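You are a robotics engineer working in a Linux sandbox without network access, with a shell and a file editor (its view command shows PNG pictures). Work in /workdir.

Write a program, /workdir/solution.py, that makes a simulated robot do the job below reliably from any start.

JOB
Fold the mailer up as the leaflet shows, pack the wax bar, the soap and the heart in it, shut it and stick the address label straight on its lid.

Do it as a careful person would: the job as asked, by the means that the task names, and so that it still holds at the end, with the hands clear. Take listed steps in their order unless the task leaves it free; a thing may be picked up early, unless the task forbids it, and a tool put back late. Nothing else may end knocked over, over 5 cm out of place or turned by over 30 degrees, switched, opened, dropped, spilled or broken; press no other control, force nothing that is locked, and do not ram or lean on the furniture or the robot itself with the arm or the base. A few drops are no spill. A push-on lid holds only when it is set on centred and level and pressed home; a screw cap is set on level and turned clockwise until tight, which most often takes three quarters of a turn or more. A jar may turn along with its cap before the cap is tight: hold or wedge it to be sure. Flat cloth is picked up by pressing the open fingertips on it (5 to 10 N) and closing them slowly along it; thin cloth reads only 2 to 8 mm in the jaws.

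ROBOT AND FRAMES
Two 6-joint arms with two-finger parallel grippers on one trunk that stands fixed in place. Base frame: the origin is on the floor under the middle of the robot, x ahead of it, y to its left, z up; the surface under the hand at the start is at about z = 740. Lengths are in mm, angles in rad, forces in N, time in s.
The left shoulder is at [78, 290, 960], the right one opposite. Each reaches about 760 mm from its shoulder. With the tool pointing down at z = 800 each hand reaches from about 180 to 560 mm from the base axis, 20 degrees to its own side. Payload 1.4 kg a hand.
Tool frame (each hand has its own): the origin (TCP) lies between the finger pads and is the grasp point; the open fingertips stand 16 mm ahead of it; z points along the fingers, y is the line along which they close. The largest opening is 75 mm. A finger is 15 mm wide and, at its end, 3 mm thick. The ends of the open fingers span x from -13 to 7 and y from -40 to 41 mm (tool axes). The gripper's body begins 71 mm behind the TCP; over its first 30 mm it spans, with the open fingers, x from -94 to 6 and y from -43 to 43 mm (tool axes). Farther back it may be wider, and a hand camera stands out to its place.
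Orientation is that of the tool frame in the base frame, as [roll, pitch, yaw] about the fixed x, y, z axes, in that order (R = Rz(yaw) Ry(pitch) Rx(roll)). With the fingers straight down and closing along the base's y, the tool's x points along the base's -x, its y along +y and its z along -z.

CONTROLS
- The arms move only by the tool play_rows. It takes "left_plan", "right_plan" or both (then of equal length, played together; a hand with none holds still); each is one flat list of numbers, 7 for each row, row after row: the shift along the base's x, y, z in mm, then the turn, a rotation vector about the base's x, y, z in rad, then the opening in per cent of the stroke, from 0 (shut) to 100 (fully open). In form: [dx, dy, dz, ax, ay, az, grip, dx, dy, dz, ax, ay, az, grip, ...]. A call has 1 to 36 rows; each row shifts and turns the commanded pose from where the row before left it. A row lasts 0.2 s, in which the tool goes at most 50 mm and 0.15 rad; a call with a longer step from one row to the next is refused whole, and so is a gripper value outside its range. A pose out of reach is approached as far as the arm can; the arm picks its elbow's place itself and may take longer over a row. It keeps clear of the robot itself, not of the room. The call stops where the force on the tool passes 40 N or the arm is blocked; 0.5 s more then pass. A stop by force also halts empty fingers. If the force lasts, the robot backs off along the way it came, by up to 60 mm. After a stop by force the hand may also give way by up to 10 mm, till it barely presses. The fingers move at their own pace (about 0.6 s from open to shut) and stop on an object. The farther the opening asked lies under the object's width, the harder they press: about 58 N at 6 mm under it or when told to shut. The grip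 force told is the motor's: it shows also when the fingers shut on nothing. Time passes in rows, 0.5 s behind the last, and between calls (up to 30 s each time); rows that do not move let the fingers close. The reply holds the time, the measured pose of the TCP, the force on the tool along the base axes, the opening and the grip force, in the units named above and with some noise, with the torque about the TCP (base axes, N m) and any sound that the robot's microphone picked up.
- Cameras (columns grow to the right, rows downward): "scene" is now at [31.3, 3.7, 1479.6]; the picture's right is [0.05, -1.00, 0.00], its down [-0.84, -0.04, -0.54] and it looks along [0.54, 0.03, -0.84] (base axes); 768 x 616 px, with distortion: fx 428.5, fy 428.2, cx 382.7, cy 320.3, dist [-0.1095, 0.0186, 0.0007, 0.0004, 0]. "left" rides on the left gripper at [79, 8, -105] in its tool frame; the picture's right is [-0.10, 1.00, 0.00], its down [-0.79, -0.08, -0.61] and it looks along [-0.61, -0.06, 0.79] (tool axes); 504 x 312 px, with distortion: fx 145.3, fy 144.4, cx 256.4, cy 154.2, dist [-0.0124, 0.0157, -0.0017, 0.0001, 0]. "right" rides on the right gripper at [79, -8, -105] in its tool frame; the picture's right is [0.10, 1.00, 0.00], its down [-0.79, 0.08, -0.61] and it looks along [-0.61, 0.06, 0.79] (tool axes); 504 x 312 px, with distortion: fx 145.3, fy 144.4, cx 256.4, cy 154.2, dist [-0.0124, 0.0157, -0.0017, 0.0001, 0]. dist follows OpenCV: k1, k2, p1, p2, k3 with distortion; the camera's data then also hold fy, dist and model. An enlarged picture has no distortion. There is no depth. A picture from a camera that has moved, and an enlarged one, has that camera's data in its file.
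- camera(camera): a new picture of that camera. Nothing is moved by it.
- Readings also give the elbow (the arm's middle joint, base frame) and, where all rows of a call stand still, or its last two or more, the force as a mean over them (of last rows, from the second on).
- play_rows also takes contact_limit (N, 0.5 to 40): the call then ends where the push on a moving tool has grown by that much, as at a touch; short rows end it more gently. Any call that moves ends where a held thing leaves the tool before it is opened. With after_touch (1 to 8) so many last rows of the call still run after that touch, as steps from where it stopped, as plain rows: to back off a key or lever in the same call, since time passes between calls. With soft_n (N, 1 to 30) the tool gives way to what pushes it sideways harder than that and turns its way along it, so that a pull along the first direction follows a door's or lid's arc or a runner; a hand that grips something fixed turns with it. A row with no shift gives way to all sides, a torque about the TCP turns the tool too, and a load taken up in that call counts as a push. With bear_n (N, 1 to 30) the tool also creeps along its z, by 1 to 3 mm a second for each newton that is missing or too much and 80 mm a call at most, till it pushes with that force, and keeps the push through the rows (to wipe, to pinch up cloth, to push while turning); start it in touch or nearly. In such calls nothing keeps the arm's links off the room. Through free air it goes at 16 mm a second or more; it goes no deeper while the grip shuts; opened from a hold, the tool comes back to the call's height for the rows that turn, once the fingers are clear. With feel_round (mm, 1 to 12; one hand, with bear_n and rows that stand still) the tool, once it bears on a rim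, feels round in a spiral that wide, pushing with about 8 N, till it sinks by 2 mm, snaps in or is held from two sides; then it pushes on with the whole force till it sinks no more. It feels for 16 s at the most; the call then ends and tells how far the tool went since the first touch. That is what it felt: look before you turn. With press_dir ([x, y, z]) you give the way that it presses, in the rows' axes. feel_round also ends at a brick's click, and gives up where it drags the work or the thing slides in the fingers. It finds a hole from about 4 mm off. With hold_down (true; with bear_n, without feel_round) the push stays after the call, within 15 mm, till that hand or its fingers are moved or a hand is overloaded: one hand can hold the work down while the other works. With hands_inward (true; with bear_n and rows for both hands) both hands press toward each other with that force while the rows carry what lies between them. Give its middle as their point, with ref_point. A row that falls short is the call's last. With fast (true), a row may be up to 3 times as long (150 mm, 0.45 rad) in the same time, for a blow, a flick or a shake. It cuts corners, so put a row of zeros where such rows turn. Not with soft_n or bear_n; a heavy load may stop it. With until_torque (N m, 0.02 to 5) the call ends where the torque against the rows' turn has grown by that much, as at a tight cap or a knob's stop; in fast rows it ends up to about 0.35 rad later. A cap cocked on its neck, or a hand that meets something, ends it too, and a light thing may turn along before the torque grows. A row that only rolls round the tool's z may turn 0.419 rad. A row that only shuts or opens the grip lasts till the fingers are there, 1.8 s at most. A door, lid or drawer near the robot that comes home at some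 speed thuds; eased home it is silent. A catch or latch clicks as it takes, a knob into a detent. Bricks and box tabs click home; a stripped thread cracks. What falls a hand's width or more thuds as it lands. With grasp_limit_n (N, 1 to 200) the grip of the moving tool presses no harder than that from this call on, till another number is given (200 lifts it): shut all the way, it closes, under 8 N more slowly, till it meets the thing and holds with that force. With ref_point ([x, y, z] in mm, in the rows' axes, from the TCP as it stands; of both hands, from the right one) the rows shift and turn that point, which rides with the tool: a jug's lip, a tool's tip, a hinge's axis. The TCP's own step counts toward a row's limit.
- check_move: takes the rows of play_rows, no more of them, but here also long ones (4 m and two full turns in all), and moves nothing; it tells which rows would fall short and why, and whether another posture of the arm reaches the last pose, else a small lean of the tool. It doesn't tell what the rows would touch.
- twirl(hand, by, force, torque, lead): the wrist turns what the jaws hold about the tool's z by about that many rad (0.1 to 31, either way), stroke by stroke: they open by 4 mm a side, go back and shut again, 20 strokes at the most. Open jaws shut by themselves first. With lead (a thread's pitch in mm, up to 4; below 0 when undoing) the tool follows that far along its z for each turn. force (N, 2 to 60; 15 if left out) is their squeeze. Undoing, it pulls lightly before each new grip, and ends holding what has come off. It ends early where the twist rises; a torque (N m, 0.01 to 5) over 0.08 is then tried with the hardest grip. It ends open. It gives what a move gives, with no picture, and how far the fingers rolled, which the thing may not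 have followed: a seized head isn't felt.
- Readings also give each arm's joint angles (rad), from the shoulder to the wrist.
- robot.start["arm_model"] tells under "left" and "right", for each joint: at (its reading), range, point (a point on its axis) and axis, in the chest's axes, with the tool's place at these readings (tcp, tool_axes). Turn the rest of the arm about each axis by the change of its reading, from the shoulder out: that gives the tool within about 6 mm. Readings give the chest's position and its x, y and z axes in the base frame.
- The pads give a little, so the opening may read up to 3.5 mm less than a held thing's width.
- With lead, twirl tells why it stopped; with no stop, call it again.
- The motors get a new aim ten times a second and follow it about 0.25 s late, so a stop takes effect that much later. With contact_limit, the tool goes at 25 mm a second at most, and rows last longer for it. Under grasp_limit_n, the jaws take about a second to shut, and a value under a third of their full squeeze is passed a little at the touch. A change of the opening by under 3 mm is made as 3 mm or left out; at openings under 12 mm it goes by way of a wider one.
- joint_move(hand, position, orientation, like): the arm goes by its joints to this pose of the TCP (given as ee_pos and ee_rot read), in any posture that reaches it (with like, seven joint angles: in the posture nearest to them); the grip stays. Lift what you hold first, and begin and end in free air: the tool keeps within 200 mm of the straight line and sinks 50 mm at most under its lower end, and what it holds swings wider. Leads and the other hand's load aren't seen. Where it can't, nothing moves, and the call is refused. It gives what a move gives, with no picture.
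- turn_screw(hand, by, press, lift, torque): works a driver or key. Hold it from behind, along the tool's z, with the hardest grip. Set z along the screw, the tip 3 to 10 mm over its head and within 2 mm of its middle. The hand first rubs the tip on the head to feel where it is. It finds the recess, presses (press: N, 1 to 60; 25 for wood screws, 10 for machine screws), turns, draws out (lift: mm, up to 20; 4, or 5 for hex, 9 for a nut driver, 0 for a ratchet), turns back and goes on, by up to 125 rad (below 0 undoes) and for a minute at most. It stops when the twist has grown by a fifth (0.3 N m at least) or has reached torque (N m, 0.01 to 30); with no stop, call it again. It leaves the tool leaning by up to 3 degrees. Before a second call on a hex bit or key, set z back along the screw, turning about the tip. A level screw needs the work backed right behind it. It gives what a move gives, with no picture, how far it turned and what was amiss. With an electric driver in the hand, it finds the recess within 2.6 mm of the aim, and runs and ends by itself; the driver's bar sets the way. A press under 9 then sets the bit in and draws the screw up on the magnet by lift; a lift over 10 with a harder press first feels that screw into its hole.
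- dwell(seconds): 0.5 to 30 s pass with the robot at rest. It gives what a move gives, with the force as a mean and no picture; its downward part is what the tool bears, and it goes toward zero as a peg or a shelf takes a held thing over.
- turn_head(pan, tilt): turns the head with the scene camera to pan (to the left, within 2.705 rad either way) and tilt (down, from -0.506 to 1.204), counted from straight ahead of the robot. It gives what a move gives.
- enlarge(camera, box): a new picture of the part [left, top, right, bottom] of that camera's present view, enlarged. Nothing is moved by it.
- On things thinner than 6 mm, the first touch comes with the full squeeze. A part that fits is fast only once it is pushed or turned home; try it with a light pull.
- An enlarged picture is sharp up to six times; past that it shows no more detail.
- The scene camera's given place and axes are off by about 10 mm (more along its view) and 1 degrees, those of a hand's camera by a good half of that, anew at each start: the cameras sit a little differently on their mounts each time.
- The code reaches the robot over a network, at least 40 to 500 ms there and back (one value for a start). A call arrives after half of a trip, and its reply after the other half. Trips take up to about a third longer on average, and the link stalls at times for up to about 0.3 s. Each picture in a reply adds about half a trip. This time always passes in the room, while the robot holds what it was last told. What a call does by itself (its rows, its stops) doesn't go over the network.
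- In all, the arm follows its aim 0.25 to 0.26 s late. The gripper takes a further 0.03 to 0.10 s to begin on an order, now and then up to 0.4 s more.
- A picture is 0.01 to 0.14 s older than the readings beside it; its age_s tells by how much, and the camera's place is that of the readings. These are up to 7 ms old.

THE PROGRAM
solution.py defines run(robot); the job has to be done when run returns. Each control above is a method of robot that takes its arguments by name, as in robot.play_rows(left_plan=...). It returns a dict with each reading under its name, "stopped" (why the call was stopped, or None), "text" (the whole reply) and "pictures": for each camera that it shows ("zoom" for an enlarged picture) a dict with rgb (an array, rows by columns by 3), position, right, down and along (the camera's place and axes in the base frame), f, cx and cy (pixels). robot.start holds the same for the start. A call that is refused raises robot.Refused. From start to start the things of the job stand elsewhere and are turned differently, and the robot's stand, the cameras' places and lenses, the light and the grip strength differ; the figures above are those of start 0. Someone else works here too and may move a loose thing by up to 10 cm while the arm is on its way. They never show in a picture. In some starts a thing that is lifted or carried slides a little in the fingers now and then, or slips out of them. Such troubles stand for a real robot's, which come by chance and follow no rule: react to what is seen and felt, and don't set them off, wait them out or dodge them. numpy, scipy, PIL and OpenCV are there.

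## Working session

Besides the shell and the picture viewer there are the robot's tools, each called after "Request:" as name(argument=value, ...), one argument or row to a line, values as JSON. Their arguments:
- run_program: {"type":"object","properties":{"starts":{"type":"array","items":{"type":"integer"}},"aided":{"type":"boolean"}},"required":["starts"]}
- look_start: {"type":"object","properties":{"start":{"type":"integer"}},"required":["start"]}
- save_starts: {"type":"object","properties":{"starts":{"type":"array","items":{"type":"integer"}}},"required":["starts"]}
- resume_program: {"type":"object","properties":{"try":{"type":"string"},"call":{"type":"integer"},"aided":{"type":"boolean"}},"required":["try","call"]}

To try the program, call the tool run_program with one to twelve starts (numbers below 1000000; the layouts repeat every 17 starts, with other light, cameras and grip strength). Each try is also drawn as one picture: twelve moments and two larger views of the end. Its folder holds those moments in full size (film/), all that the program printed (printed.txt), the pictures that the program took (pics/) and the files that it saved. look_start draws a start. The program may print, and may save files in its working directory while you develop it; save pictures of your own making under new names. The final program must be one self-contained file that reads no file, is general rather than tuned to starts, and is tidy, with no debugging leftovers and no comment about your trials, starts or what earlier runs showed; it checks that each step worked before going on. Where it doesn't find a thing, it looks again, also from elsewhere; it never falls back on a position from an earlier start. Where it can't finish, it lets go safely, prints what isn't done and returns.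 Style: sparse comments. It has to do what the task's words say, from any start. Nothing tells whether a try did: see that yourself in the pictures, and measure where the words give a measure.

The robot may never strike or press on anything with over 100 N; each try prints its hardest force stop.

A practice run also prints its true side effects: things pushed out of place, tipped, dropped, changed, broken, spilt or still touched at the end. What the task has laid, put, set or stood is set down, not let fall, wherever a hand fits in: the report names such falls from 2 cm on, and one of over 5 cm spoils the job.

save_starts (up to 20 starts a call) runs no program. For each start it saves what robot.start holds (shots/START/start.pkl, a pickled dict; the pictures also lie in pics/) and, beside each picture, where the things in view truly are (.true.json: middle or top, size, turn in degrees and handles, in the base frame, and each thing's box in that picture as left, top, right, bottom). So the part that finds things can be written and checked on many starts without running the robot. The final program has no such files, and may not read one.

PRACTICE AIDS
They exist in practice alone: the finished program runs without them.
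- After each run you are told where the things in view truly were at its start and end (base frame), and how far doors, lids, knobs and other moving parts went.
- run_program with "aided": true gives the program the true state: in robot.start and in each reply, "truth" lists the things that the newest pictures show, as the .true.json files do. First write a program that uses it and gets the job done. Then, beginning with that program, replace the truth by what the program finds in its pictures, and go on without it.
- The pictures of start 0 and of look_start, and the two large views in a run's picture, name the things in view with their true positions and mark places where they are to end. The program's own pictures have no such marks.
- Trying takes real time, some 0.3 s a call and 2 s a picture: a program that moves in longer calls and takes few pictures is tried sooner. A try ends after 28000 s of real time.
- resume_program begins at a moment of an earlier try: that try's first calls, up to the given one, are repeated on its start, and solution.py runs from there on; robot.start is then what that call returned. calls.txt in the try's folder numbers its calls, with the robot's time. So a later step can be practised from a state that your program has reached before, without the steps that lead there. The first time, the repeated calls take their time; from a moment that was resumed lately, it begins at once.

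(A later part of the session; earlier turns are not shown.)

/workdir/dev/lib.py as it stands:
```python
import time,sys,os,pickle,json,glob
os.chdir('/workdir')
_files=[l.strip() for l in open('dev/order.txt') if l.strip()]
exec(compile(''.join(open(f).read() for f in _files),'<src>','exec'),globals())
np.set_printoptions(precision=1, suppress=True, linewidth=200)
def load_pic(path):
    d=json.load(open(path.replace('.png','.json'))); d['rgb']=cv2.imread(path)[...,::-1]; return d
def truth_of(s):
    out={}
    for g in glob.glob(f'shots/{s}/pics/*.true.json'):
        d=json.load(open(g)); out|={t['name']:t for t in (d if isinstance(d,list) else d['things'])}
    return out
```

```bash
cd /workdir && cat src/bench.py src/model.py src/blank.py
```

```text
def backed(t, back, up=0.0):
    return shifted(t @ pose((0, 0, -back)), up * Z)


def about(crease, angle):
    return crease @ pose((0, 0, 0), turn(Y, -angle)) @ inv(crease)


def lies_at(mailer, place, within):
    off, turned = np.linalg.norm(mailer.place[:3, 3] - place[:3, 3]), wrap(yaw_of(mailer.place) - yaw_of(place))
    return off < within and abs(turned) < within / 2


def curve(x, table):
    values = np.array(list(table.values()), float)
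    return np.apply_along_axis(lambda column: np.interp(x, list(table), column), 0, values)


def postures(path):
    for a, b in zip(path, path[1:]):
        yield from (a + (b - a) * s for s in np.linspace(1, 0, int(np.abs(b - a).max() * 10) + 2)[:-1])


class Bench:
    """The mailer as last seen, and the hands' ways in its coordinates. With side -1, left and right are swapped."""

    def __init__(self, rig, mailer, edge, left_edge):
        self.rig, self.mailer, self.edge, self.left_edge = rig, mailer, edge, left_edge
        self.tries = self.misses = 0
        self.turn_to(R)

    def turn_to(self, hand):
        self.worker, self.holder, self.side = hand, OTHER[hand], -SIDE[hand]

    def way(self, p, lean, force=(0, 0, 0), gap=0.0, off=(0, 0, 0)):
        s, place = self.side, self.mailer.place
        t = hand_pose(vec(s, 1, 1) * p, s * lean[0], lean[1], 90 + s * (lean[2] - 90))
        return Way(place @ t @ pose(-vec(1, s, 1) * off), gap, place[:3, :3] @ (vec(s, 1, 1) * force))

    def name(self, part):
        return part if part in PANELS else self.worker + " " + part

    def on(self, part, p, angles):
        """The point p of the flat blank, and the part's inward normal, with the creases at these angles."""
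        flip = vec(self.side, 1, 1)
        bent = self.mailer.angle | {self.name(n): a for n, a in angles.items()}
        t = Mailer(np.eye(4), bent).poses()[self.name(part)]
        return flip * apply(t, flip * p), flip * t[:3, 2]

    def push(self, part, angles, p, lean, force=0.0, **more):
        """The fingertips at the point p of a part as it stands at these angles, pushing it on."""
        point, normal = self.on(part, p, angles)
        return self.way(point, lean, force * normal, **more)

    def fold(self, hand, ways, hold=4.0):
        """Pushes along the ways, harder where the fingertips are pushed aside, and holds the last."""
        rig, extra = self.rig, np.zeros(3)
        for way in ways:
            rig.move({hand: Way(way.t, way.gap, way.force + extra)}, 6)
            miss, axis = way.t[:3, 3] - rig.tip(hand), way.t[:3, 2]
            extra = 0.75 * extra + 0.06 * (miss - axis * (miss @ axis))
            extra *= min(1.0, 2.5 / np.linalg.norm(extra))
            if DEEP: rig.close_up(rig.tip(hand), 80); show(rig, 'fold ' + angles(rig.robot)[0], self.mailer.place, [hand])
        if hold:
            rig.ask("dwell", seconds=hold)

    def standing(self):
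        """Points on what stands up of the mailer."""
        dots = self.mailer.dots()[::2]
        return np.concatenate([dots[dots[:, 2] > TABLE + 8], [self.mailer.place[:3, 3]]])

    def bring(self, hand, way, load=0):
        """Takes the hand, with a load of that radius, to the way, round the mailer, the other arm and the props."""
        rig, arm = self.rig, self.rig.arm[hand]
        other = Shape(rig.arm[OTHER[hand]], rig.at(OTHER[hand]), rig.width(OTHER[hand]))
        dots, gap = self.standing(), max(way.gap, rig.way[hand].gap, rig.width(hand))

        def room(q):
            shape = Shape(arm, arm.tip(q), gap)
            balls = shape.balls()
            low = balls[:, 2] - balls[:, 3] - TABLE
            feeder = np.maximum(balls[:, 1] - balls[:, 3] + 260, low - 80)
            leaflet = self.edge + 500 - balls[:, 0] - balls[:, 3]
            near = min(shape.distance(dots).min(), np.linalg.norm(dots - shape.t[:3, 3], axis=1).min() - load)
            return vec(near, shape.apart(other) - 10, shape.off_trunk(), low.min() - 15, min(feeder.min(), leaflet.min()))

        start, end = arm.nearest(rig.way[hand].t), arm.nearest(way.t)
        near = [np.minimum(room(q), 22) - 2 for q in (start, end)]
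        dice, best = np.random.RandomState(0), (-1e9, None)
        for i in range(80):
            bend = dice.randn(2, 6) * 0.35 + dice.randn(6) * 0.5 + (0, -0.9, -0.6, 0.9, 0, 0)
            vias = start + (end - start) * np.sort(dice.rand(2, 1), 0) + bend * min(i * 0.03, 0.6)
            vias = np.clip(vias, Q_MIN + (0.1, 0.1, 0.5, 0.1, 0.3, 0.1), Q_MAX - (0.1, 0.1, 0.1, 0.15, 0.3, 0.1))
            path, worst = [start, *vias, end] if i else [start, end], 0.0
            for q in postures(path):
                wanted = np.minimum(np.minimum(*[n + 25 * np.abs(q - e).max() for n, e in zip(near, (start, end))]), 20)
                worst = min(worst, (room(q) - wanted).min())
                if worst <= best[0]:
                    break
            best = max(best, (worst, path), key=lambda b: b[0])
            if worst == 0:
                break
        if i: log('go', hand, i, best[0])
        return rig.travel({hand: [Way(arm.tip(q), way.gap) for q in best[1][1:-1]] + [way]}, holding=load > 0)

    def go(self, hand, way):
        self.bring(hand, way)
        there = np.linalg.norm(self.rig.tip(hand) - way.t[:3, 3]) < 25
        expect(there and not self.rig.reply["stopped"], "an arm was held up on its way")

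    def parked(self, hand):
        return np.linalg.norm(self.rig.tip(hand) - PARK[hand][:3, 3]) < 40

    def unmoved(self):
        """Tells whether the mailer still lies where it did."""
        before = self.mailer
        self.look()
        if not lies_at(self.mailer, before.place, 12):
            return False
        self.mailer = before
        return True

    def approach(self, hand, way):
        self.go(hand, way)
        expect(not self.parked(OTHER[hand]) or self.unmoved(), "the mailer has been moved")

    def press(self, hand, p, lean, force, gap=0.0):
        """Holds the mailer down at p with the shut fingers."""
        down = self.way(p, lean, gap=gap)
        self.approach(hand, Way(backed(down.t, 20, 60), gap))
        self.rig.move({hand: backed(down.t, 6, 10)})
        self.rig.move({hand: [down, Way(force=-force * Z)]}, 8)

    def leave(self, hand, back=20, up=60, gap=None):
        rig = self.rig
        here = rig.at(hand)
        rig.way[hand] = Way(here, rig.way[hand].gap, rig.force(hand))
        rig.move({hand: [here, Way(gap=gap), backed(here, 12), backed(here, back), backed(here, back, up)]}, 25)

    def park(self, *hands):
        for hand in (hands or HANDS) * 3:
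            if not self.parked(hand):
                self.bring(hand, Way(PARK[hand], 0))
                self.rig.catch_up(hand)

    def look(self, *creases, radius=260):
        """Finds the mailer's place and the angles of the given creases, each within its range, anew."""
        rig = self.rig
        view = rig.close_up(apply(self.mailer.place, (0, 30, 60)), radius)
        hidden = arm_mask(view, shapes_now(rig))
        groups = [[self.name(n) for n in c[0].split("+")] for c in creases]

        def fit(mailer):
            mailer = fit_mailer(view, hidden, mailer, [], (14, 8))[0]
            for i, (_, *angles) in enumerate(creases):
                mailer = scan_crease(view, hidden, mailer, groups[i], angles, sum(groups[i + 1:], []))
            return fit_mailer(view, hidden, mailer, sum(groups, []))

        best = fit(self.mailer)
        if best[1] < 0.7:
            best = max(best, fit(search_mailer(view, hidden, self.mailer)), key=lambda b: b[1])
        log('look', best[1], brief(best[0]), *angles(rig.robot)); keep(overlay(view, best[0], hidden))
        if best[1] > 0.25:
            self.mailer = best[0]
        else:
            expect(radius < 400, "the mailer is not to be made out")
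            self.look(*creases, radius=420)
        return self.mailer.angle

    def carry(self, hand, place, tilt=np.eye(4)):
        """Slides the held mailer to another place and tilts it there. Gives the hand's pose without the tilt."""
        rig, start = self.rig, self.mailer.place
        held = inv(start) @ rig.way[hand].t
        rig.move({hand: [blend(start, place, s) @ held for s in np.linspace(0, 1, 5)] + [place @ tilt @ held]}, 12)
        self.mailer = Mailer(place, self.mailer.angle)
        return place @ held


class Panel:
    """A stiff piece of the mailer, with its crease, in the flat blank's coordinates."""

    def __init__(self, parent, hinge, out, corners):
        self.parent = parent
        c = vec(*corners)
        self.corners = c if cv2.contourArea(np.float32(c), True) > 0 else c[::-1]
        # The crease's frame: x runs out along the flat panel, y along the crease, z up.
        self.crease = pose((*hinge, CARD / 2), frame(Z, np.cross(Z, (*out, 0))))
        side = np.roll(self.corners, -1, 0) - self.corners
        self.normals = side[:, ::-1] * (1, -1) / np.linalg.norm(side, axis=1, keepdims=True)
        self.offsets = (self.normals * self.corners).sum(1)
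        lo, hi = self.corners.min(0), self.corners.max(0)
        grid = np.mgrid[lo[0] + 3:hi[0]:8, lo[1] + 3:hi[1]:8].reshape(2, -1).T
        dots = np.concatenate([self.corners, along_polygon(self.corners, 5, 0)[0], grid[self.beyond(grid) < 0]])
        self.dots = np.column_stack([dots, np.full(len(dots), CARD / 2)])
        self.rim, along = along_polygon(self.corners, 4.0, 1.5)
        self.rim_along = np.column_stack([along, np.zeros(len(along))])
        self.face = grid[self.beyond(grid) < -4][::3]

    def beyond(self, p):
        return (p[..., :2] @ self.normals.T - self.offsets).max(-1)


def make_panels():
    def both(half):
        return flat_outline(vec(*half))

    panels = {"floor": Panel(None, (0, 0), (1, 0), both([(98.25, -59), (98.25, 59)])),
              "front": Panel("floor", (0, -59), (0, -1), both([(94.8, -121.3), (94.8, -59)])),
              "back": Panel("floor", (0, 59), (0, 1), both([(94.8, 59), (94.8, 122)])),
              "lid": Panel("back", (0, 122), (0, 1), both([(87.05, 122), (87.05, 236.9)])),
              "tuck": Panel("lid", (0, 236.9), (0, 1), both([(82.5, 236.9), (82.2, 272), (80.2, 281), (75, 288), (68, 292), (59, 293.5)]))}
    ear = vec((94.8, 63), (146.5, 63), (149.5, 66), (149.5, 104), (124, 117.5), (94.8, 119.5))
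    wing = vec((87.05, 124), (97, 126.6), (106.5, 131), (115, 138), (123, 146), (132.2, 158.6), (141, 173.8), (141, 211), (87.05, 230))
    for hand in HANDS:
        s = -SIDE[hand]
        for name, parent, x, y, corners in (
                ("front ear", "front", 94.8, -91, ear * (1, -1)), ("back ear", "back", 94.8, 91, ear),
                ("wing", "lid", 87.05, 192, wing),
                ("outer", "floor", 98.25, 0, [(98.25, -60.1), (161.3, -60.1), (161.3, 60.1), (98.25, 60.1)]),
                ("top", hand + " outer", 161.3, 0, [(161.3, -56), (168.1, -55.7), (168.1, 55.7), (161.3, 56)]),
                ("inner", hand + " top", 168.1, 0, [(168.1, -55.7), (229, -53), (229, 53), (168.1, 55.7)])):
            panels[hand + " " + name] = Panel(parent, (s * x, y), (s, 0), vec(*corners) * (s, 1))
    return panels


PANELS = make_panels()


class Mailer:
    """Where the mailer lies and how far each crease is folded, in degrees."""

    def __init__(self, place, angles=None):
        self.place = place
        self.angle = dict.fromkeys(PANELS, 0.0) | (angles or {})

    def bent(self, angles):
        return Mailer(self.place, self.angle | angles)

    def poses(self):
        out = {None: self.place}
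        for name, p in PANELS.items():
            out[name] = out[p.parent] @ p.crease @ pose((0, 0, 0), turn(Y, -self.angle[name])) @ inv(p.crease)
        return out

    def crease(self, name):
        return self.poses()[PANELS[name].parent] @ PANELS[name].crease

    def dots(self, names=PANELS):
        poses = self.poses()
        return np.concatenate([apply(poses[n], PANELS[n].dots) for n in names])


def hull(points):
    """Planes that bound the points: the hull's faces, and more that cut its sharp corners."""
    ways = vec(*[unit(d) for d in np.mgrid[-1:2, -1:2, -1:2].reshape(3, -1).T if d.any()])
    planes = np.concatenate([spatial.ConvexHull(points).equations, np.column_stack([ways, -(points @ ways.T).max(0)])])
    return np.unique(planes.round(4), axis=0)


def brick(xs, ys, zs):
    return vec(*[(x, y, z) for x in xs for y in ys for z in zs])


FINGER_CUTS = [brick((6, x), (0, y), (z,)) for x, y, z in ((-5, 2, 0), (-31, 5.5, -25), (-64, 15, -50), (-94, 24, -60), (-94, 24, -72))]
FINGER = [np.concatenate(pair) for pair in zip(FINGER_CUTS, FINGER_CUTS[1:])]
BODY = [brick((-94, 6), (-45, 45), (-72, -97)), brick((61, 97), (-26, 26), (-102, -140)), brick((0, 70), (-14, 14), (-105, -135))]
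FINGER_HULLS, BODY_HULLS = [hull(p) for p in FINGER], [hull(p) for p in BODY]


def to_segment(points, a, b):
    s = np.clip((points - a) @ (b - a) / ((b - a) @ (b - a)), 0, 1)
    return np.linalg.norm(points - a - s[:, None] * (b - a), axis=1)


class Shape:
    """The room that one arm takes up with its fingertips at t."""

    def __init__(self, arm, t, gap=0.0):
        q, self.room = arm.joints(t)
        self.t, self.gap = t, gap
        tool, p, axes = chain(arm.hand, q)
        p = apply(t @ inv(tool @ TIP), [*p[:5], p[4] + 68 * SIDE[arm.hand] * axes[4]])
        self.links = [(apply(t, (-44, 0, -110)), p[4], 33), (p[5], p[4], 35), (p[4], p[3], 43), (p[3], p[2], 45), (p[2], p[1], 50)]

    def distance(self, points):
        """How far each point is from the arm."""
        v = apply(inv(self.t), points)
        d = [(v @ h[:, :3].T + h[:, 3]).max(1) for h in BODY_HULLS]
        v[:, 1] = np.abs(v[:, 1]) - self.gap / 2
        d += [(v @ h[:, :3].T + h[:, 3]).max(1) for h in FINGER_HULLS]
        return np.min(d + [to_segment(points, a, b) - r for a, b, r in self.links], 0)

    def parts(self):
        fingers = [(p + (0, self.gap / 2, 0)) * (1, s, 1) for p in FINGER for s in (1, -1)]
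        return [(apply(self.t, p), 0) for p in fingers + BODY] + [(vec(a, b), r) for a, b, r in self.links]

    def balls(self):
        finger = np.concatenate(FINGER_CUTS) + (0, self.gap / 2, 0)
        corners = apply(self.t, np.concatenate([finger, finger * (1, -1, 1), brick((-94, -44, 6), (-45, 0, 45), (-72, -97)), BODY[1]]))
        balls = [(*(a + (b - a) * s), r) for a, b, r in self.links for s in np.linspace(0, 1, 5)]
        return np.concatenate([np.column_stack([corners, np.zeros(len(corners))]), balls])

    def apart(self, other):
        return min((a.distance(b[:, :3]) - b[:, 3]).min() for a, b in ((self, other.balls()), (other, self.balls())))

    def off_table(self):
        b = np.delete(self.balls(), np.r_[0:8, 20:28], 0)
        return (b[:, 2] - b[:, 3]).min() - TABLE

    def off_trunk(self):
        b = self.balls()[:-7]
        return (np.linalg.norm(np.maximum(np.abs(b[:, :3] - (0, 0, 800)) - (165, 500, 50), 0), axis=1) - b[:, 3]).min()


def hand_pose(p, lean_x, lean_y, spin):
    """Fingertips at p, the camera toward the bearing spin, and the wrist then leaned toward x and y, in degrees."""
    return pose(p, rot(vec(-lean_y, lean_x, 0) * DEG) @ turn(Z, spin + 180) @ DOWN)


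# Half of the flat mailer in its own frame: x to its right, y toward the lid, origin in the middle of the floor.
HALF = vec((10, -121.3), (95, -121.3), (95, -119.5), (124, -117.5), (149.5, -104), (149.5, -66), (146.5, -63),
           (96, -63), (96, -59), (105, -60.1), (161.3, -60.1), (161.3, -56), (229, -53), (229, 53), (161.3, 56),
           (161.3, 60.1), (105, 60.1), (96, 59), (96, 63), (146.5, 63), (149.5, 66), (149.5, 104), (124, 117.5),
           (95, 119.5), (95, 122), (88, 124), (97, 126.6), (106.5, 131), (115, 138), (123, 146), (132.2, 158.6),
           (141, 173.8), (141, 211), (87.5, 230), (87.5, 237), (82.5, 237), (82.2, 272), (80.2, 281), (75, 288),
           (68, 292), (59, 293.5))
OUTLINE = flat_outline(HALF)
```

```bash
cd /workdir && cat src/rig.py; cat dev/dev.py; cat dev/shadow.py; cat dev/m.sh
```

```text
# Hand poses are those of the fingertips' end, 16 mm ahead of the TCP.
TIP = pose((0, 0, 16.0))
DEG = math.pi / 180
PARK = {h: pose((240, 450 * SIDE[h], 960), turn(Z, 35 * SIDE[h]) @ DOWN) for h in HANDS}


class Failed(Exception):
    pass


def expect(good, otherwise):
    if not good:
        raise Failed(otherwise)


def frame(z, y):
    z = unit(z)
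    y = unit(y - z * np.dot(y, z))
    return np.column_stack([np.cross(y, z), y, z])


def blend(a, b, s):
    return pose(a[:3, 3] * (1 - s) + b[:3, 3] * s, rot(rotvec(b[:3, :3] @ a[:3, :3].T) * s) @ a[:3, :3])


def shifted(t, d):
    return pose(t[:3, 3] + d, t[:3, :3])


class Arm:
    """One arm's true kinematics: joint offsets, sag, the base's and the camera's mounting."""

    SPREAD = vec(1, 2, 2, 5, 2, 1.5, 25, 6, 10, 1, 1, 1, 5, 5, 5, 0.7, 0.7, 0.7, 0.1, 0.1, 0.3, 0.5)
    EXPECTED = np.concatenate([np.zeros(18), (0.03, -0.05, 0.5, 1.0)])

    def __init__(self, hand):
        self.hand = hand
        self.x = self.EXPECTED.copy()
        self.mount = None
        self.shots = []
        self.tip_ray = None

    def load(self, q):
        t, p, a = chain(self.hand, q)
        masses = ((1.2, (p[1] + p[2]) / 2), (1.0, (p[2] + p[3]) / 2), (0.45, p[4]), (0.4, p[5]), (0.7, apply(t, (-40, 0, -90))))
        m, c = vec(*[m for m, _ in masses]), vec(*[c for _, c in masses])
        return vec(*[9.81e-3 * np.cross(m[j - 1:] @ (c[j - 1:] - p[j]), -Z) @ a[j] for j in range(1, 5)])

    def base(self, x):
        foot = pose((60, 300 * SIDE[self.hand], 919))
        return foot @ nudge(np.concatenate([x[6:9], x[9:12] * DEG])) @ inv(foot)

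    def slack(self, x, load):
        return (x[:6] + np.concatenate([[0], x[18:22] * load, [0]])) * DEG

    def tip(self, q, x=None, load=None):
        x = self.x if x is None else x
        return self.base(x) @ chain(self.hand, q + self.slack(x, self.load(q) if load is None else load))[0] @ TIP

    def lens(self, x=None):
        x = self.x if x is None else x
        return self.mount @ nudge(np.concatenate([x[12:15], x[15:18] * DEG]))

    def joints(self, t):
        """Joint readings that put the fingertips at t, and the room left to the joints' limits."""
        q, room = solve_arm(self.hand, inv(self.base(self.x)) @ t @ inv(TIP))
        q = q - self.slack(self.x, self.load(q))
        return q, min(room + 0.1 if room > -0.1 and q[2] > 0.25 else room, (q - Q_MIN).min(), (Q_MAX - q).min())

    def nearest(self, t):
        return np.clip(self.joints(t)[0], Q_MIN + 0.02, Q_MAX - 0.02)

    def lever(self, q):
        """Joint torques in N m for each newton that the fingertips exert."""
        t, p, a = chain(self.hand, q)
        return np.cross(a, (t @ TIP)[:3, 3] - p) / 1000

    def fit(self):
        def error(x):
            lens, out = self.lens(x), [0.5 * (x - self.EXPECTED) / self.SPREAD]
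            for q, load, seen in self.shots:
                t, s = self.tip(q, x, load), seen @ inv(lens)
                out += [t[:3, 3] - s[:3, 3], cv2.Rodrigues(t[:3, :3] @ s[:3, :3].T)[0].ravel() * 3 / DEG]
            if self.tip_ray is not None:
                v = apply(inv(lens), (5.5, 0, 0))
                out.append((v[:2] - self.tip_ray * v[2]) * (3, 1))
            return np.concatenate(out)

        fit = optimize.least_squares(error, self.x, loss="soft_l1", x_scale=self.SPREAD, max_nfev=12)
        self.x = fit.x
        return np.linalg.norm(fit.fun[22:22 + 6 * len(self.shots)].reshape(-1, 6), axis=1)


class Way:
    """A point on a hand's path: the fingertips' pose, the gap of the jaws and the force to exert."""

    def __init__(self, t=None, gap=None, force=(0, 0, 0)):
        self.t, self.gap, self.force = t, gap, np.asarray(force, float)

    def after(self, last):
        return Way(last.t if self.t is None else self.t, last.gap if self.gap is None else self.gap, self.force)

    def toward(self, other, s):
        return Way(blend(self.t, other.t, s), self.gap * (1 - s) + other.gap * s, self.force * (1 - s) + other.force * s)


class Rig:
    """Moves both hands to true poses and takes pictures whose cameras are placed truly."""

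    GAIN = vec(80, 80, 80, 10, 10, 10)
    FLEX = vec(0, 0.03, 0.03, 0.7, 0.9, 0.9) * DEG
    STICTION = vec(0.2, 0.3, 0.3, 0.22, 0.2, 0.2) * DEG
    STRIDE = vec(0.09, 0.1, 0.1, 0.12, 0.12, 0.13)

    def __init__(self, robot):
        self.robot = robot
        self.reply = robot.start
        self.arm = {h: Arm(h) for h in HANDS}
        self.way, self.sent, self.aim, self.lead = {}, {}, {}, {}
        self.scene_fix = np.eye(4)
        self.scene = None
        self.clicked = False
        for h in HANDS:
            self.rest(h, self.width(h))
            self.arm[h].mount = inv(self.reading(h) @ TIP) @ View(robot.start["pictures"][h]).given

    def rest(self, hand, gap):
        self.way[hand], self.sent[hand] = Way(self.at(hand), gap), self.reading(hand)
        self.aim[hand], self.lead[hand] = self.joints(hand), np.zeros(6)

    def reading(self, hand):
        return pose(self.reply[hand + "_ee_pos"], Rotation.from_euler("xyz", self.reply[hand + "_ee_rot"]).as_matrix())

    def joints(self, hand):
        return solve_arm(hand, self.reading(hand))[0]

    def at(self, hand):
        q = self.joints(hand)
        return self.arm[hand].tip(q - self.FLEX * self.GAIN * (self.aim.get(hand, q) - q))

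    def tip(self, hand):
        return self.at(hand)[:3, 3]

    def width(self, hand):
        return self.reply[hand + "_grip_width"]

    def force(self, hand):
        """What the fingertips exert, from how far the joints trail their aim."""
        q = self.joints(hand)
        return np.linalg.lstsq(self.arm[hand].lever(q) / self.GAIN[:, None], self.aim[hand] - q, rcond=None)[0]

    def legs(self, paths):
        paths = {h: p if isinstance(p, list) else [p] for h, p in paths.items() if p is not None}
        here = {h: self.way[h] for h in paths}
        for i in range(max(map(len, paths.values()))):
            ways = {h: p[min(i, len(p) - 1)] for h, p in paths.items()}
            there = {h: (w if isinstance(w, Way) else Way(w)).after(here[h]) for h, w in ways.items()}
            yield here, there
            here = there

    def move(self, paths, step=30.0, **options):
        """Goes straight from point to point of each hand's path, by step mm a row. Tells whether it got to the end."""
        rows = []
        for here, there in self.legs(paths):
            n = max(max(np.linalg.norm(b.t[:3, 3] - here[h].t[:3, 3]) / step, np.linalg.norm(b.force - here[h].force) / 3,
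                        np.linalg.norm(rotvec(b.t[:3, :3] @ here[h].t[:3, :3].T)) / min(0.13, 0.03 + 0.007 * step))
                    for h, b in there.items())
            n = max(1, math.ceil(n - 1e-6))
            for s in np.arange(1, n + 1) / n:
                rows.append({h: here[h].toward(b, s) for h, b in there.items()})
        return self.play(rows, **options)

    def travel(self, paths, **options):
        """Goes through free air from point to point by the joints, so that every pose on the way can be reached."""
        rows = []
        for here, there in self.legs(paths):
            ends = {h: [self.arm[h].nearest(w[h].t) for w in (here, there)] for h in here}
            n = math.ceil(max(np.abs((b - a) / self.STRIDE).max() for a, b in ends.values()) + 1e-6)
            for s in np.arange(1, n + 1) / n:
                rows.append({h: Way(self.arm[h].tip(a + (b - a) * s), there[h].gap) for h, (a, b) in ends.items()})
        return self.play(rows, **options)

    def play(self, rows, holding=False, **options):
        """Plays the rows. Card that yields in the jaws is told as a loss too: that ends the rows only when holding."""
        hands, steps = list(rows[0]), []
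        sent, aim, lead = dict(self.sent), dict(self.aim), dict(self.lead)
        for number, row in enumerate(rows):
            last, d = dict(sent), {}
            for h, way in row.items():
                q = self.arm[h].joints(way.t)[0]; low_room(self, h, way.t)
                q = q + self.arm[h].lever(q) @ way.force * (1 / self.GAIN + self.FLEX)
                q = np.clip(q, Q_MIN + 0.015, Q_MAX - 0.015)
                aim[h], lead[h] = q, np.clip(lead[h] + 2 * (q - aim[h]), -self.STICTION, self.STICTION)
                sent[h] = chain(h, q + lead[h])[0]
                d[h] = np.concatenate([sent[h][:3, 3] - last[h][:3, 3], rotvec(sent[h][:3, :3] @ last[h][:3, :3].T)])
            n = math.ceil(max(max(np.linalg.norm(v[:3]) / 49, np.linalg.norm(v[3:]) / 0.147, 1e-3) for v in d.values()))
            steps += [(number, {h: (d[h] / n, row[h], blend(last[h], sent[h], (k + 1) / n), aim[h], lead[h]) for h in hands}) for k in range(n)]
        for i in range(0, len(steps), 36):
            numbers, part = zip(*steps[i:i + 36])
            plans = {h + "_plan": [float(v) for s in part for v in (*s[h][0], np.clip(s[h][1].gap / 0.75, 0, 100))] for h in hands}
            self.ask("play_rows", **plans, **options)
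            for h in hands:
                _, self.way[h], self.sent[h], self.aim[h], self.lead[h] = part[-1][h]
            stopped = self.reply["stopped"] or ""
            if stopped or "out of reach" in self.reply["text"]:
                # A stop also takes the push from the hand that has no rows.
                pushing = {h: w for h, w in self.way.items() if stopped and h not in hands and w.force.any()}
                for h in HANDS if stopped else hands:
                    self.rest(h, self.way[h].gap)
                if pushing:
                    self.move(pushing)
                at = re.search(r"in row (\d+)", stopped)
                if holding or not at or "left the tool" not in stopped:
                    return False
                done = numbers[min(int(at[1]), len(numbers)) - 1] + 1
                return self.play(rows[done:] or rows[-1:], len(rows) == 1, **options)
        return True

    def settle(self, hand, target, within=1.0, tries=3):
        """Shifts the aim until the fingertips are at the target."""
        for _ in range(tries):
            miss = target - self.tip(hand)
            if np.linalg.norm(miss) < within:
                break
            way = self.way[hand]
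            self.move({hand: Way(shifted(way.t, 0.8 * miss), force=way.force)})

    def catch_up(self, hand):
        """Rows are relative: where a hand in free air is far from its aim, sends it there by its joints."""
        aim = self.sent[hand]
        if np.linalg.norm(self.reading(hand)[:3, 3] - aim[:3, 3]) > 11:
            log('CATCH UP', hand, self.reading(hand)[:3, 3] - aim[:3, 3])
            orientation = Rotation.from_matrix(aim[:3, :3]).as_euler("xyz")
            self.ask("joint_move", hand=hand, position=aim[:3, 3].tolist(), orientation=orientation.tolist())

    def ask(self, control, **arguments):
        reply = getattr(self.robot, control)(**arguments)
        self.clicked |= "click" in reply["text"]
        if "left_ee_pos" in reply:
            self.reply = reply
        return reply

    def grip(self, hand, gap, **options):
        self.move({hand: Way(gap=gap, force=self.way[hand].force)}, **options)

    def scene_view(self):
        self.scene = View(self.ask("camera", camera="scene")["pictures"]["scene"])
        self.scene.pose = self.scene.given @ self.scene_fix
        return self.scene

    def close_up(self, point, radius):
        s = self.scene
        uv = s.project(point)
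        half = radius * s.f[0] / np.linalg.norm(point - s.pose[:3, 3]) * vec(1, s.h / s.w)
        box = np.clip(np.concatenate([uv - half, uv + half]), 0, (s.w, s.h, s.w, s.h))
        view = View(self.ask("enlarge", camera="scene", box=[int(v) for v in box])["pictures"]["zoom"])
        view.pose = s.pose
        return view

    def hand_view(self, hand, box=None):
        if box is None:
            view = View(self.ask("camera", camera=hand)["pictures"][hand])
        else:
            view = View(self.ask("enlarge", camera=hand, box=box)["pictures"]["zoom"])
        view.pose = self.at(hand) @ self.arm[hand].lens()
        return view

    def look_at(self, point):
        d = point - vec(30, 0, 1480)
        pan, tilt = math.atan2(d[1], d[0]), math.atan2(-d[2], math.hypot(d[0], d[1]))
        self.ask("turn_head", pan=pan, tilt=min(tilt, 1.2))
        return self.scene_view()

import os, sys, time, pickle, traceback
np.set_printoptions(precision=1, suppress=True, linewidth=200)
LOG = open('log.txt', 'w')
def log(*a):
    print(*[round(float(v), 2) if isinstance(v, (float, np.floating)) else v for v in a], file=LOG, flush=True)

class Spy:
    def __init__(s, robot, n=0):
        s._r = robot; s.n = n; s.truth = robot.start.get('truth'); s.start = robot.start; s.Refused = robot.Refused; s.t = 0
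    def __getattr__(s, k):
        f = getattr(s._r, k)
        def g(**kw):
            s.n += 1
            r = f(**kw)
            if r.get('truth'): s.truth = r['truth']
            s.t = r.get('time_s', s.t)
            if r.get('stopped'): log('   STOP', s.n, r['stopped'][:150])
            if k != 'play_rows' and 'heard' in r['text']: log('   HEARD', s.n, k, [l for l in r['text'].split('\n') if 'heard' in l])
            if k == 'play_rows':
                for l in r['text'].split('\n'):
                    if not l.startswith(('time_s', 'left_', 'right_', 'chest', 'head pan', 'left joints', 'right joints', 'stopped', 'stops so far')): log('   TEXT', s.n, l[:170])
            return r
        return g

def _pack(o):
    if isinstance(o, Spy): return ('@robot',)
    if type(o) is globals().get(type(o).__name__) and type(o).__module__ == __name__ and hasattr(o, '__dict__'):
        return ('@obj', type(o).__name__, {k: _pack(v) for k, v in o.__dict__.items()})
    if isinstance(o, dict): return {k: _pack(v) for k, v in o.items() if k not in ('pictures',)}
    if isinstance(o, list): return [_pack(v) for v in o]
    return o
def _unpack(o, robot):
    if isinstance(o, tuple) and len(o) and isinstance(o[0], str) and o[0] == '@robot': return robot
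    if isinstance(o, tuple) and len(o) and isinstance(o[0], str) and o[0] == '@obj':
        x = object.__new__(globals()[o[1]]); x.__dict__.update({k: _unpack(v, robot) for k, v in o[2].items()}); return x
    if isinstance(o, dict): return {k: _unpack(v, robot) for k, v in o.items()}
    if isinstance(o, list): return [_unpack(v, robot) for v in o]
    return o
def checkpoint(name, state, spy):
    log('CHECKPOINT', name, 'call', spy.n, 't', spy.t, 'cpu', round(time.process_time()))
    pickle.dump((spy.n, _pack(state)), open(f'cp_{name}.pkl', 'wb'))
def restore(path, robot):
    n, st = pickle.load(open('/workdir/runs/' + path, 'rb')); spy = Spy(robot, n)
    return _unpack(st, spy), spy
_last = {}
def angles(spy):
    now = {t['name'].replace('mailer ', '').replace('left ', 'L').replace('right ', 'R').replace(' wall', '').replace(' ear', 'E').replace('wall ',''): round(t['now']) for t in spy.truth or [] if 'now' in t}
    now |= {'@': (*[round(c) for c in t['centre']], round(t['yaw']), t['tilt']) for t in spy.truth or [] if t['name'] == 'mailer'}
    out = ' '.join(f'{k}={v}' for k, v in now.items() if (v != _last.get(k) if k == '@' else abs(v - _last.get(k, 0)) > 1))
    _last.update({k: v for k, v in now.items() if k == '@' or abs(v - _last.get(k, 0)) > 1})
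    return [out]
def show(rig, tag, B=None, hands=HANDS):
    Bi = inv(B) if B is not None else np.eye(4)
    log(rig.robot.n, tag, *[f"{h[0].upper()}{apply(Bi, rig.tip(h))} e{Bi[:3,:3]@(rig.tip(h)-rig.way[h].t[:3,3])} f{Bi[:3,:3]@rig.force(h)} g{rig.width(h)}" for h in hands])
def brief(m):
    return f"[{m.place[0,3]:.1f} {m.place[1,3]:.1f} {yaw_of(m.place):.1f}] "+' '.join(f"{k.replace('left ','L').replace('right ','R').replace(' ear','E')}={v:.1f}" for k,v in m.angle.items() if abs(v)>0.05)
_k = [0]
def snap(rig, p, rad=200, tag=''):
    v = rig.close_up(np.asarray(p, float), rad); log(rig.robot.n, '  snap', _k[0], tag, *angles(rig.robot)); cv2.imwrite(f's{_k[0]:02d}.jpg', v.rgb[..., ::-1]); _k[0] += 1
    return v
def hsnap(rig, h, box=None):
    v = rig.hand_view(h, box); log(rig.robot.n, '  hsnap', _k[0], *angles(rig.robot)); cv2.imwrite(f's{_k[0]:02d}.jpg', v.rgb[..., ::-1]); _k[0] += 1
    return v
def overlay(view, m, hidden=None):
    im = view.rgb.copy()
    e = Edges(view, m, PANELS, np.zeros((view.h, view.w), np.float32) if hidden is None else hidden)
    if hidden is not None: im[hidden > .5] //= 2
    for p, ev in zip(e.uv, e.evidence()): cv2.circle(im, tuple(np.int32(p * 8)), 12, (255, 255, 0) if ev > .5 else (255, 0, 255), -1, cv2.LINE_AA, 3)
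    return im
def keep(im):
    cv2.imwrite(f's{_k[0]:02d}.jpg', im[..., ::-1]); _k[0] += 1
def S(b, tag, p=(0, 20, 50), rad=230):
    show(b.rig, tag, b.mailer.place); snap(b.rig, apply(b.mailer.place, p), rad)
def recentre(b):
    rig=b.rig; d=np.append(np.mean([a.x[6:8] for a in rig.arm.values()],0),0)
    for h,a in rig.arm.items(): a.x[6:9]-=d; rig.way[h]=Way(shifted(rig.way[h].t,-d),rig.way[h].gap,rig.way[h].force)
    rig.scene.pose=shifted(rig.scene.pose,-d); rig.scene_fix=inv(rig.scene.given)@rig.scene.pose; b.mailer.place=shifted(b.mailer.place,-d)
def P(b,tag):
    out=[]
    for p in ((0,70,50),(0,-62,40),(95*b.side,0,60)): b.rig.close_up(apply(b.mailer.place,p),25); out+=angles(b.rig.robot)
    show(b.rig,tag+' '+' '.join(out),b.mailer.place)
DEEP=False
def Q(b,tag,p=None,hands=None):
    b.rig.close_up(apply(b.mailer.place,(92*b.side,0,50) if p is None else p),25)
    show(b.rig,tag+' '+angles(b.rig.robot)[0],b.mailer.place,hands or [b.worker])
def resync(b):
    rig=b.rig; rig.reply=rig.robot.start; rig.clicked=False
    for h in HANDS:
        t=rig.sent[h]; off=np.linalg.norm(rig.reading(h)[:3,3]-t[:3,3])
        rig.ask('joint_move',hand=h,position=[float(v) for v in t[:3,3]],orientation=[float(v) for v in Rotation.from_matrix(t[:3,:3]).as_euler('xyz')])
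        log('resync',h,off,np.linalg.norm(rig.reading(h)[:3,3]-t[:3,3]))
    b.look()
def LS(b,place,tag,hand=True):
    snap(b.rig,b.rig.tip(R)+(20,0,0),110); show(b.rig,tag+' '+str([(t['centre'],t['yaw'],t['tilt'],t['foot_top_z']) for t in b.rig.robot.truth or [] if t['name']=='address label']),place,[R])
    if hand: hsnap(b.rig,R,[150,90,360,220])
def parked(b):
    rig=b.rig; rig.reply=rig.robot.start
    for h in HANDS: rig.rest(h,0)
    resync(b)
SHUT={'lid':91,'tuck':88,'back':90,'front':90,'left wing':89,'right wing':89}
def drive(robot, cp=None, first=0, last=13, prep=None):
    if cp: 
        (b,),robot=restore(cp,robot); b.tries=0
        if prep: prep(b)
        else: resync(b)
    else:
        pass
        robot=Spy(robot); b=survey(Rig(robot)); checkpoint('survey',[b],robot)
    for i,(name,*step) in list(enumerate(STEPS))[first:last+1]:
        try:
            log('====',i,name); carry_out(b,*step); checkpoint(str(i),[b],robot)
        except Exception as e:
            log('FAILED',traceback.format_exc()[-700:])
            break
def V(b,tag,pic=True):
    if pic: snap(b.rig,apply(b.mailer.place,(0,0,110)),150); hsnap(b.rig,b.worker,[130,40,380,195])
    else: b.rig.close_up(apply(b.mailer.place,(0,-40,110)),60)
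    show(b.rig,tag+' '+angles(b.rig.robot)[0],b.mailer.place,[b.worker])

EXTRA=[0]; _low={}
def low_room(rig,h,t):
    q,room=rig.arm[h].joints(t)
    if room<0.06 and room<_low.get((rig.robot.n,h),1)-0.03: _low[rig.robot.n,h]=room; log('  LOWROOM',rig.robot.n+1,h,room,np.degrees(q).round())
def snap(rig,p,rad=200,tag=''): pass
def hsnap(rig,h,box=None): pass
def Q(b,tag,p=None,hands=None): show(b.rig,tag,b.mailer.place,hands or [b.worker])
def V(b,tag,pic=True): Q(b,tag)
def LS(b,place,tag,hand=True): show(b.rig,tag,place,[R])
def run(robot): drive(robot)
#!/bin/bash
# compact logs of the last n runs (or given dirs); optional grep pattern in $G
cd /workdir; if [[ $1 =~ ^[0-9]{1,2}$ ]]; then ds=$(ls -d runs/* | tail -$1); else ds=$(ls -d runs/$1*); fi
for d in $ds; do echo "## $d"; sed -E "s/ [LR]?(front|back|frontE|backE|outer|top|inner)=(89|90)(\.[0-9])?\b//g; s/'//g; s/np.float64//g; s/array//g; s/  +/ /g" $d/log.txt | grep -E "${G:-.}" | cut -c1-${W:-170}; done
```

```bash
cd /workdir && cat src/track.py; cat dev/dry.py; ls runs | tail -30
```

```text
SIDES = max(len(p.corners) for p in PANELS.values())
NORMALS = vec(*[np.resize(p.normals, (SIDES, 2)) for p in PANELS.values()])
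OFFSETS = vec(*[np.resize(p.offsets, SIDES) for p in PANELS.values()])


def family(name):
    return [name] + [n for child, p in PANELS.items() if p.parent == name for n in family(child)]


def face_seen(poses, eye, rays):
    """For each ray, the number of the panel whose coloured face it meets first; -1 for a cut edge or none."""
    back = vec(*[inv(poses[n]) for n in PANELS])
    o, d = back[:, :3, :3] @ eye + back[:, :3, 3], rays @ back[:, :3, :3].transpose(0, 2, 1)
    depths = []
    for z in (CARD * (o[:, 2] > CARD / 2), CARD * (o[:, 2] <= CARD / 2)):
        s = (z - o[:, 2])[:, None] / (d[..., 2] + 1e-12)
        p = o[:, None, :2] + s[..., None] * d[..., :2]
        inside = ((p @ NORMALS.transpose(0, 2, 1)) < OFFSETS[:, None] + 0.01).all(-1) & (s > 0)
        depths.append(np.where(inside, s, np.inf))
    depths = np.concatenate(depths + [np.full((1, len(rays)), 1e9)])
    first = depths.argmin(0)
    return np.where(first < len(PANELS), first, -1)


class Edges:
    """The places in a view where the mailer's colour should end at the given panels' rims, as the model has it."""

    def __init__(self, view, mailer, names, hidden):
        poses, eye, order = mailer.poses(), view.pose[:3, 3], list(PANELS)
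        local, owner, uv, normal, faces = [], [], [], [], []
        for n in names:
            p, t = PANELS[n], poses[n]
            for z in (0, CARD):
                rim = np.column_stack([p.rim, np.full(len(p.rim), z)])
                a, b = view.project(apply(t, [rim, rim + p.rim_along]))
                local.append(rim)
                uv.append(a)
                normal.append((b - a)[:, ::-1] * (1, -1))
                owner += [order.index(n)] * len(rim)
            faces.append(apply(t, np.column_stack([p.face, np.full(len(p.face), CARD / 2)])))
        local, owner, uv, normal = np.concatenate(local), np.array(owner), np.concatenate(uv), np.concatenate(normal)
        normal /= np.linalg.norm(normal, axis=1, keepdims=True) + 1e-9
        faces = view.project(np.concatenate(faces))
        probes = np.concatenate([uv + k * normal for k in (-2, -0.4, 0.4, 2)] + [faces])
        teal = face_seen(poses, eye, view.rays(probes)) >= 0
        free = view.inside(probes, 4) & (view.sample(hidden, probes) < 0.5)
        n = 4 * len(uv)
        a, b, c, d = teal[:n].reshape(4, -1)
        ok = (a == b) & (b != c) & (c == d) & free[:n].reshape(4, -1).all(0)
        normal[c] *= -1
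        self.view, self.local, self.owner, self.uv, self.normal = view, local[ok], owner[ok], uv[ok], normal[ok]
        self.faces = faces[teal[n:] & free[n:]]

    def tealness(self, uv):
        return np.clip((self.view.sample(self.view.hue, uv) - 0.03) / 0.09, 0, 1) if len(uv) else np.zeros(0)

    def evidence(self):
        return np.max([self.tealness(self.uv + (k - 2) * self.normal) * (1 - self.tealness(self.uv + (k + 2) * self.normal))
                       for k in (-2, 0, 2)], 0)

    def score(self):
        return (self.evidence() - 0.35).sum() - (1 - self.tealness(self.faces)).sum()

    def snap(self, reach):
        """Moves each place to the nearest end of the colour; tells which were found."""
        if not len(self.uv):
            return np.zeros(0, bool)
        s = np.arange(-reach - 3, reach + 3.01, 0.5)
        line = self.uv[:, None] + s[None, :, None] * self.normal[:, None]
        tint, teal = ndimage.gaussian_filter1d(self.view.sample(self.view.tint, line), 1.2, axis=1), self.tealness(line)
        drop = (tint[:, 5:-7] - tint[:, 7:-5]) * teal[:, 2:-10] * (1 - teal[:, 10:-2])
        k = (drop * (1 - 0.5 * np.abs(s[6:-6]) / reach)).argmax(1)
        i = np.arange(len(k))
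        self.uv = self.uv + s[k + 6, None] * self.normal
        return (teal[i, k + 2] > 0.6) & (teal[i, k + 10] < 0.5) & (drop[i, k] > 2)

    def points(self, poses):
        t = vec(*[poses[n] for n in PANELS])[self.owner]
        return (t[:, :3, :3] @ self.local[..., None])[..., 0] + t[:, :3, 3]

    def miss(self, poses):
        return ((self.view.project(self.points(poses)) - self.uv) * self.normal).sum(1)


def arm_mask(view, shapes):
    mask = np.zeros((view.h, view.w), np.uint8)
    for shape in shapes:
        for part, radius in shape.parts():
            depth = apply(inv(view.pose), part)[:, 2].min()
            if depth > 20 + 2 * radius:
                outline = cv2.convexHull(np.int32(np.clip(view.project(part), -20000, 20000)))
                cv2.fillConvexPoly(mask, outline, 1)
                cv2.polylines(mask, [outline], True, 1, int(min(2 * (radius + 3) * view.f[0] / depth, 900)) + 1)
    return mask.astype(np.float32)


def scan_crease(view, hidden, mailer, names, angles, unsure):
    """The best fitting angle, the same for each of the named creases."""
    parts = [n for n in family(names[0]) if not any(n in family(u) for u in unsure if u in family(names[0]))]

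    def score(a):
        return Edges(view, mailer.bent(dict.fromkeys(names, a)), parts, hidden).score()

    lever = np.linalg.norm(apply(inv(mailer.crease(names[0])), mailer.dots(parts))[:, ::2], axis=1).max()
    best = max(np.arange(angles[0], angles[1] + 1, min(2, 180 / lever)), key=score)
    return mailer.bent(dict.fromkeys(names, float(best)))


def search_mailer(view, hidden, mailer):
    """Where the mailer's outline fits best, far round its last place."""
    teal = cv2.blur(np.clip((view.hue - 0.03) / 0.09, 0, 1), (5, 5))
    shifts = np.mgrid[-112:113:7, -112:113:7, :1].reshape(3, -1).T
    best = (-1, mailer)
    for yaw in range(-30, 31, 5):
        turned = Mailer(mailer.place @ level(0, 0, yaw, 0), mailer.angle)
        e = Edges(view, turned, PANELS, 0 * hidden)
        uv, normal = view.project(e.points(turned.poses())[::3] + shifts[:, None]), 8 * e.normal[::3]
        score = (view.sample(teal, uv - normal) - view.sample(teal, uv + normal)).sum(1)
        if score.max() > best[0]:
            best = score.max(), Mailer(shifted(turned.place, shifts[score.argmax()]), mailer.angle)
    return best[1]


def fit_mailer(view, hidden, mailer, free, reaches=(8, 5, 3, 2)):
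    """Fits the mailer's place and the named creases to the view; gives it with the share of its edges that fit."""
    x = np.zeros(3 + len(free))

    def model(x):
        angles = {n: mailer.angle[n] + a for n, a in zip(free, x[3:])}
        return Mailer(mailer.place @ level(*x[:3], 0), mailer.angle | angles)

    for reach in reaches:
        edges = Edges(view, model(x), PANELS, hidden)
        found = edges.snap(reach)

        def error(x):
            return edges.miss(model(x).poses()) * found

        r = error(x)
        jac = np.column_stack([(error(x + 0.05 * d) - r) / 0.05 for d in np.eye(len(x))])
        prior, dx = np.diag([0.02] * 3 + [0.05] * len(free)), 0 * x
        for _ in range(8):
            w = 1 / (1 + ((r + jac @ dx) / (0.3 * reach)) ** 2)
            dx = -np.linalg.solve(jac.T @ (jac * w[:, None]) + prior, jac.T @ (r * w) + prior @ x)
        x = x + dx
    return model(x), (found & (np.abs(r + jac @ dx) < 1.5)).sum() / max(len(found), 50)
exec(open('/workdir/dev/lib.py').read())
def log(*a): print(*a)
def show(*a): pass
def checkpoint(*a): pass
def S(b,tag,*a,**k): print('--',tag)
P=Q=S
REST={'front':79,'back':78,'front ear':98,'back ear':98,'wing':90,'tuck':80,'lid':0,'outer':51,'top':26,'inner':29}
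class FakeRobot:
    def __getattr__(s,k): return lambda **kw: {'text':'','stopped':None}
class Dry(Rig):
    quiet=True
    def __init__(s):
        s.robot=FakeRobot(); s.arm={h:Arm(h) for h in HANDS}; s.way={h:Way(PARK[h],0) for h in HANDS}; s.ang={}; s.clicked=False; s.rel=None; s.worst={}
    def at(s,h): return s.way[h].t
    def width(s,h): return max(s.way[h].gap,2.5)
    def force(s,h): return s.way[h].force
    def ask(s,*a,**k): pass
    def settle(s,*a,**k): pass
    def check(s,ways,ang,moving):
        m=s.b.mailer.bent(ang); poses=m.poses(); out={}
        sh={h:Shape(s.arm[h],w.t,w.gap) for h,w in ways.items()}; cmd={}
        for h,w in ways.items():
            q,_=s.arm[h].joints(w.t); cmd[h]=Shape(s.arm[h],s.arm[h].tip(q+s.arm[h].lever(q)@w.force/s.GAIN),w.gap) if w.force.any() else sh[h]
        for h,w in ways.items():
            k=h[0].upper()
            if not s.carrying:
              for n in PANELS:
                d=apply(poses[n],PANELS[n].dots); r=np.min([np.linalg.norm(d-apply(w.t,(0,j*w.gap/2,0)),axis=1) for j in (1,-1)],0); ok=(r>14)&(r<330)
                if ok.any(): out[k+':'+n]=(sh[h].distance(d[ok])-1.35-np.minimum(8,0.1*r[ok]-1)).min()
            if h in moving:
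                bl=sh[h].balls()[:-7]
                out[k+' room']=min(sh[h].room,cmd[h].room+.08)*100-12; out[k+' table']=sh[h].off_table()-8; out[k+' trunk']=cmd[h].off_trunk()-12
                out[k+' feeder']=(np.maximum(bl[:,1]+270,bl[:,2]-820)-bl[:,3]).min()-8; out[k+' leaflet']=(680+0.2*(bl[:,2]-740)-bl[:,0]-bl[:,3]).min()-10
        out['apart']=min(sh[L].apart(sh[R]),cmd[L].apart(cmd[R]))-15
        return out
    carrying=False
    def move(s,paths,step=30,joint=False,**kw):
        paths={h:p if isinstance(p,list) else [p] for h,p in paths.items() if p is not None}
        for i,(here,there) in enumerate(s.legs(paths)):
            a0=s.ang; a1=dict(a0)
            for p in paths.values(): a1|=getattr(p[min(i,len(p)-1)],'angles',{})
            worst={}
            for u in ((.25,.5,.75,1) if joint else (.5,1)):
                ways=dict(s.way)
                for h,w in there.items():
                    t=blend(here[h].t,w.t,u)
                    if joint: qa,qb=(s.arm[h].joints(x.t)[0] for x in (here[h],w)); t=s.arm[h].tip(qa+(qb-qa)*u)
                    ways[h]=Way(t,w.gap,w.force)
                for k,v in s.check(ways,{n:a0.get(n,s.b.mailer.angle[n])*(1-u)+a*u for n,a in a1.items()},there).items(): worst[k]=min(worst.get(k,99),v)
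            s.ang=a1; s.way|=there
            bad=sorted((v,k) for k,v in worst.items() if v<0)
            for v,k in bad: s.worst[k]=min(s.worst.get(k,0),v)
            if s.quiet!=2 and (bad or not s.quiet):
                print(' '.join(f"{h[0].upper()}{np.round(apply(inv(s.b.mailer.place),w.t[:3,3])).astype(int)} q{np.round(np.degrees(s.arm[h].joints(w.t)[0])).astype(int)}" for h,w in there.items()),'J' if joint else '',', '.join(f'{k} {v:.0f}' for v,k in bad[:5]))
        return True
    def travel(s,paths,**kw): return s.move(paths,joint=True)
class DryBench(Bench):
    def push(s,part,angles,*a,**k):
        w=super().push(part,angles,*a,**k); w.angles={s.name(n):v for n,v in angles.items()}; return w
    def fold(s,hand,ways,hold=0): s.rig.move({hand:ways}); return 0
    def look(s,*cr,**k):
        s.mailer=s.mailer.bent({s.name(n):REST[n.replace('left ','').replace('right ','')] for c in cr for n in c[0].split('+')}); s.rig.ang={}; return s.mailer.angle
    def carry(s,*a,**k):
        s.rig.carrying=True; r=super().carry(*a,**k); s.rig.carrying=False; return r
def bench(place,angles,edge=200,quiet=True):
    r=Dry(); r.quiet=quiet; r.b=DryBench(r,Mailer(place,angles),edge,600); return r.b

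def summary(b,drop='^$'): return ', '.join(f'{k} {v:.0f}' for k,v in sorted(b.rig.worst.items(),key=lambda kv:kv[1]) if not re.search(drop,k))
085_start78
085_start79
085_start80
085_start81
086_start77
087_start77
088_start66
088_start75
088_start80
088_start82
088_start84
088_start85
088_start87
088_start88
088_start89
088_start90
088_start91
088_start93
089_start1009
089_start2043
089_start5002
089_start70011
089_start80
089_start86
089_start94
089_start95
089_start96
089_start97
089_start98
089_start99
```

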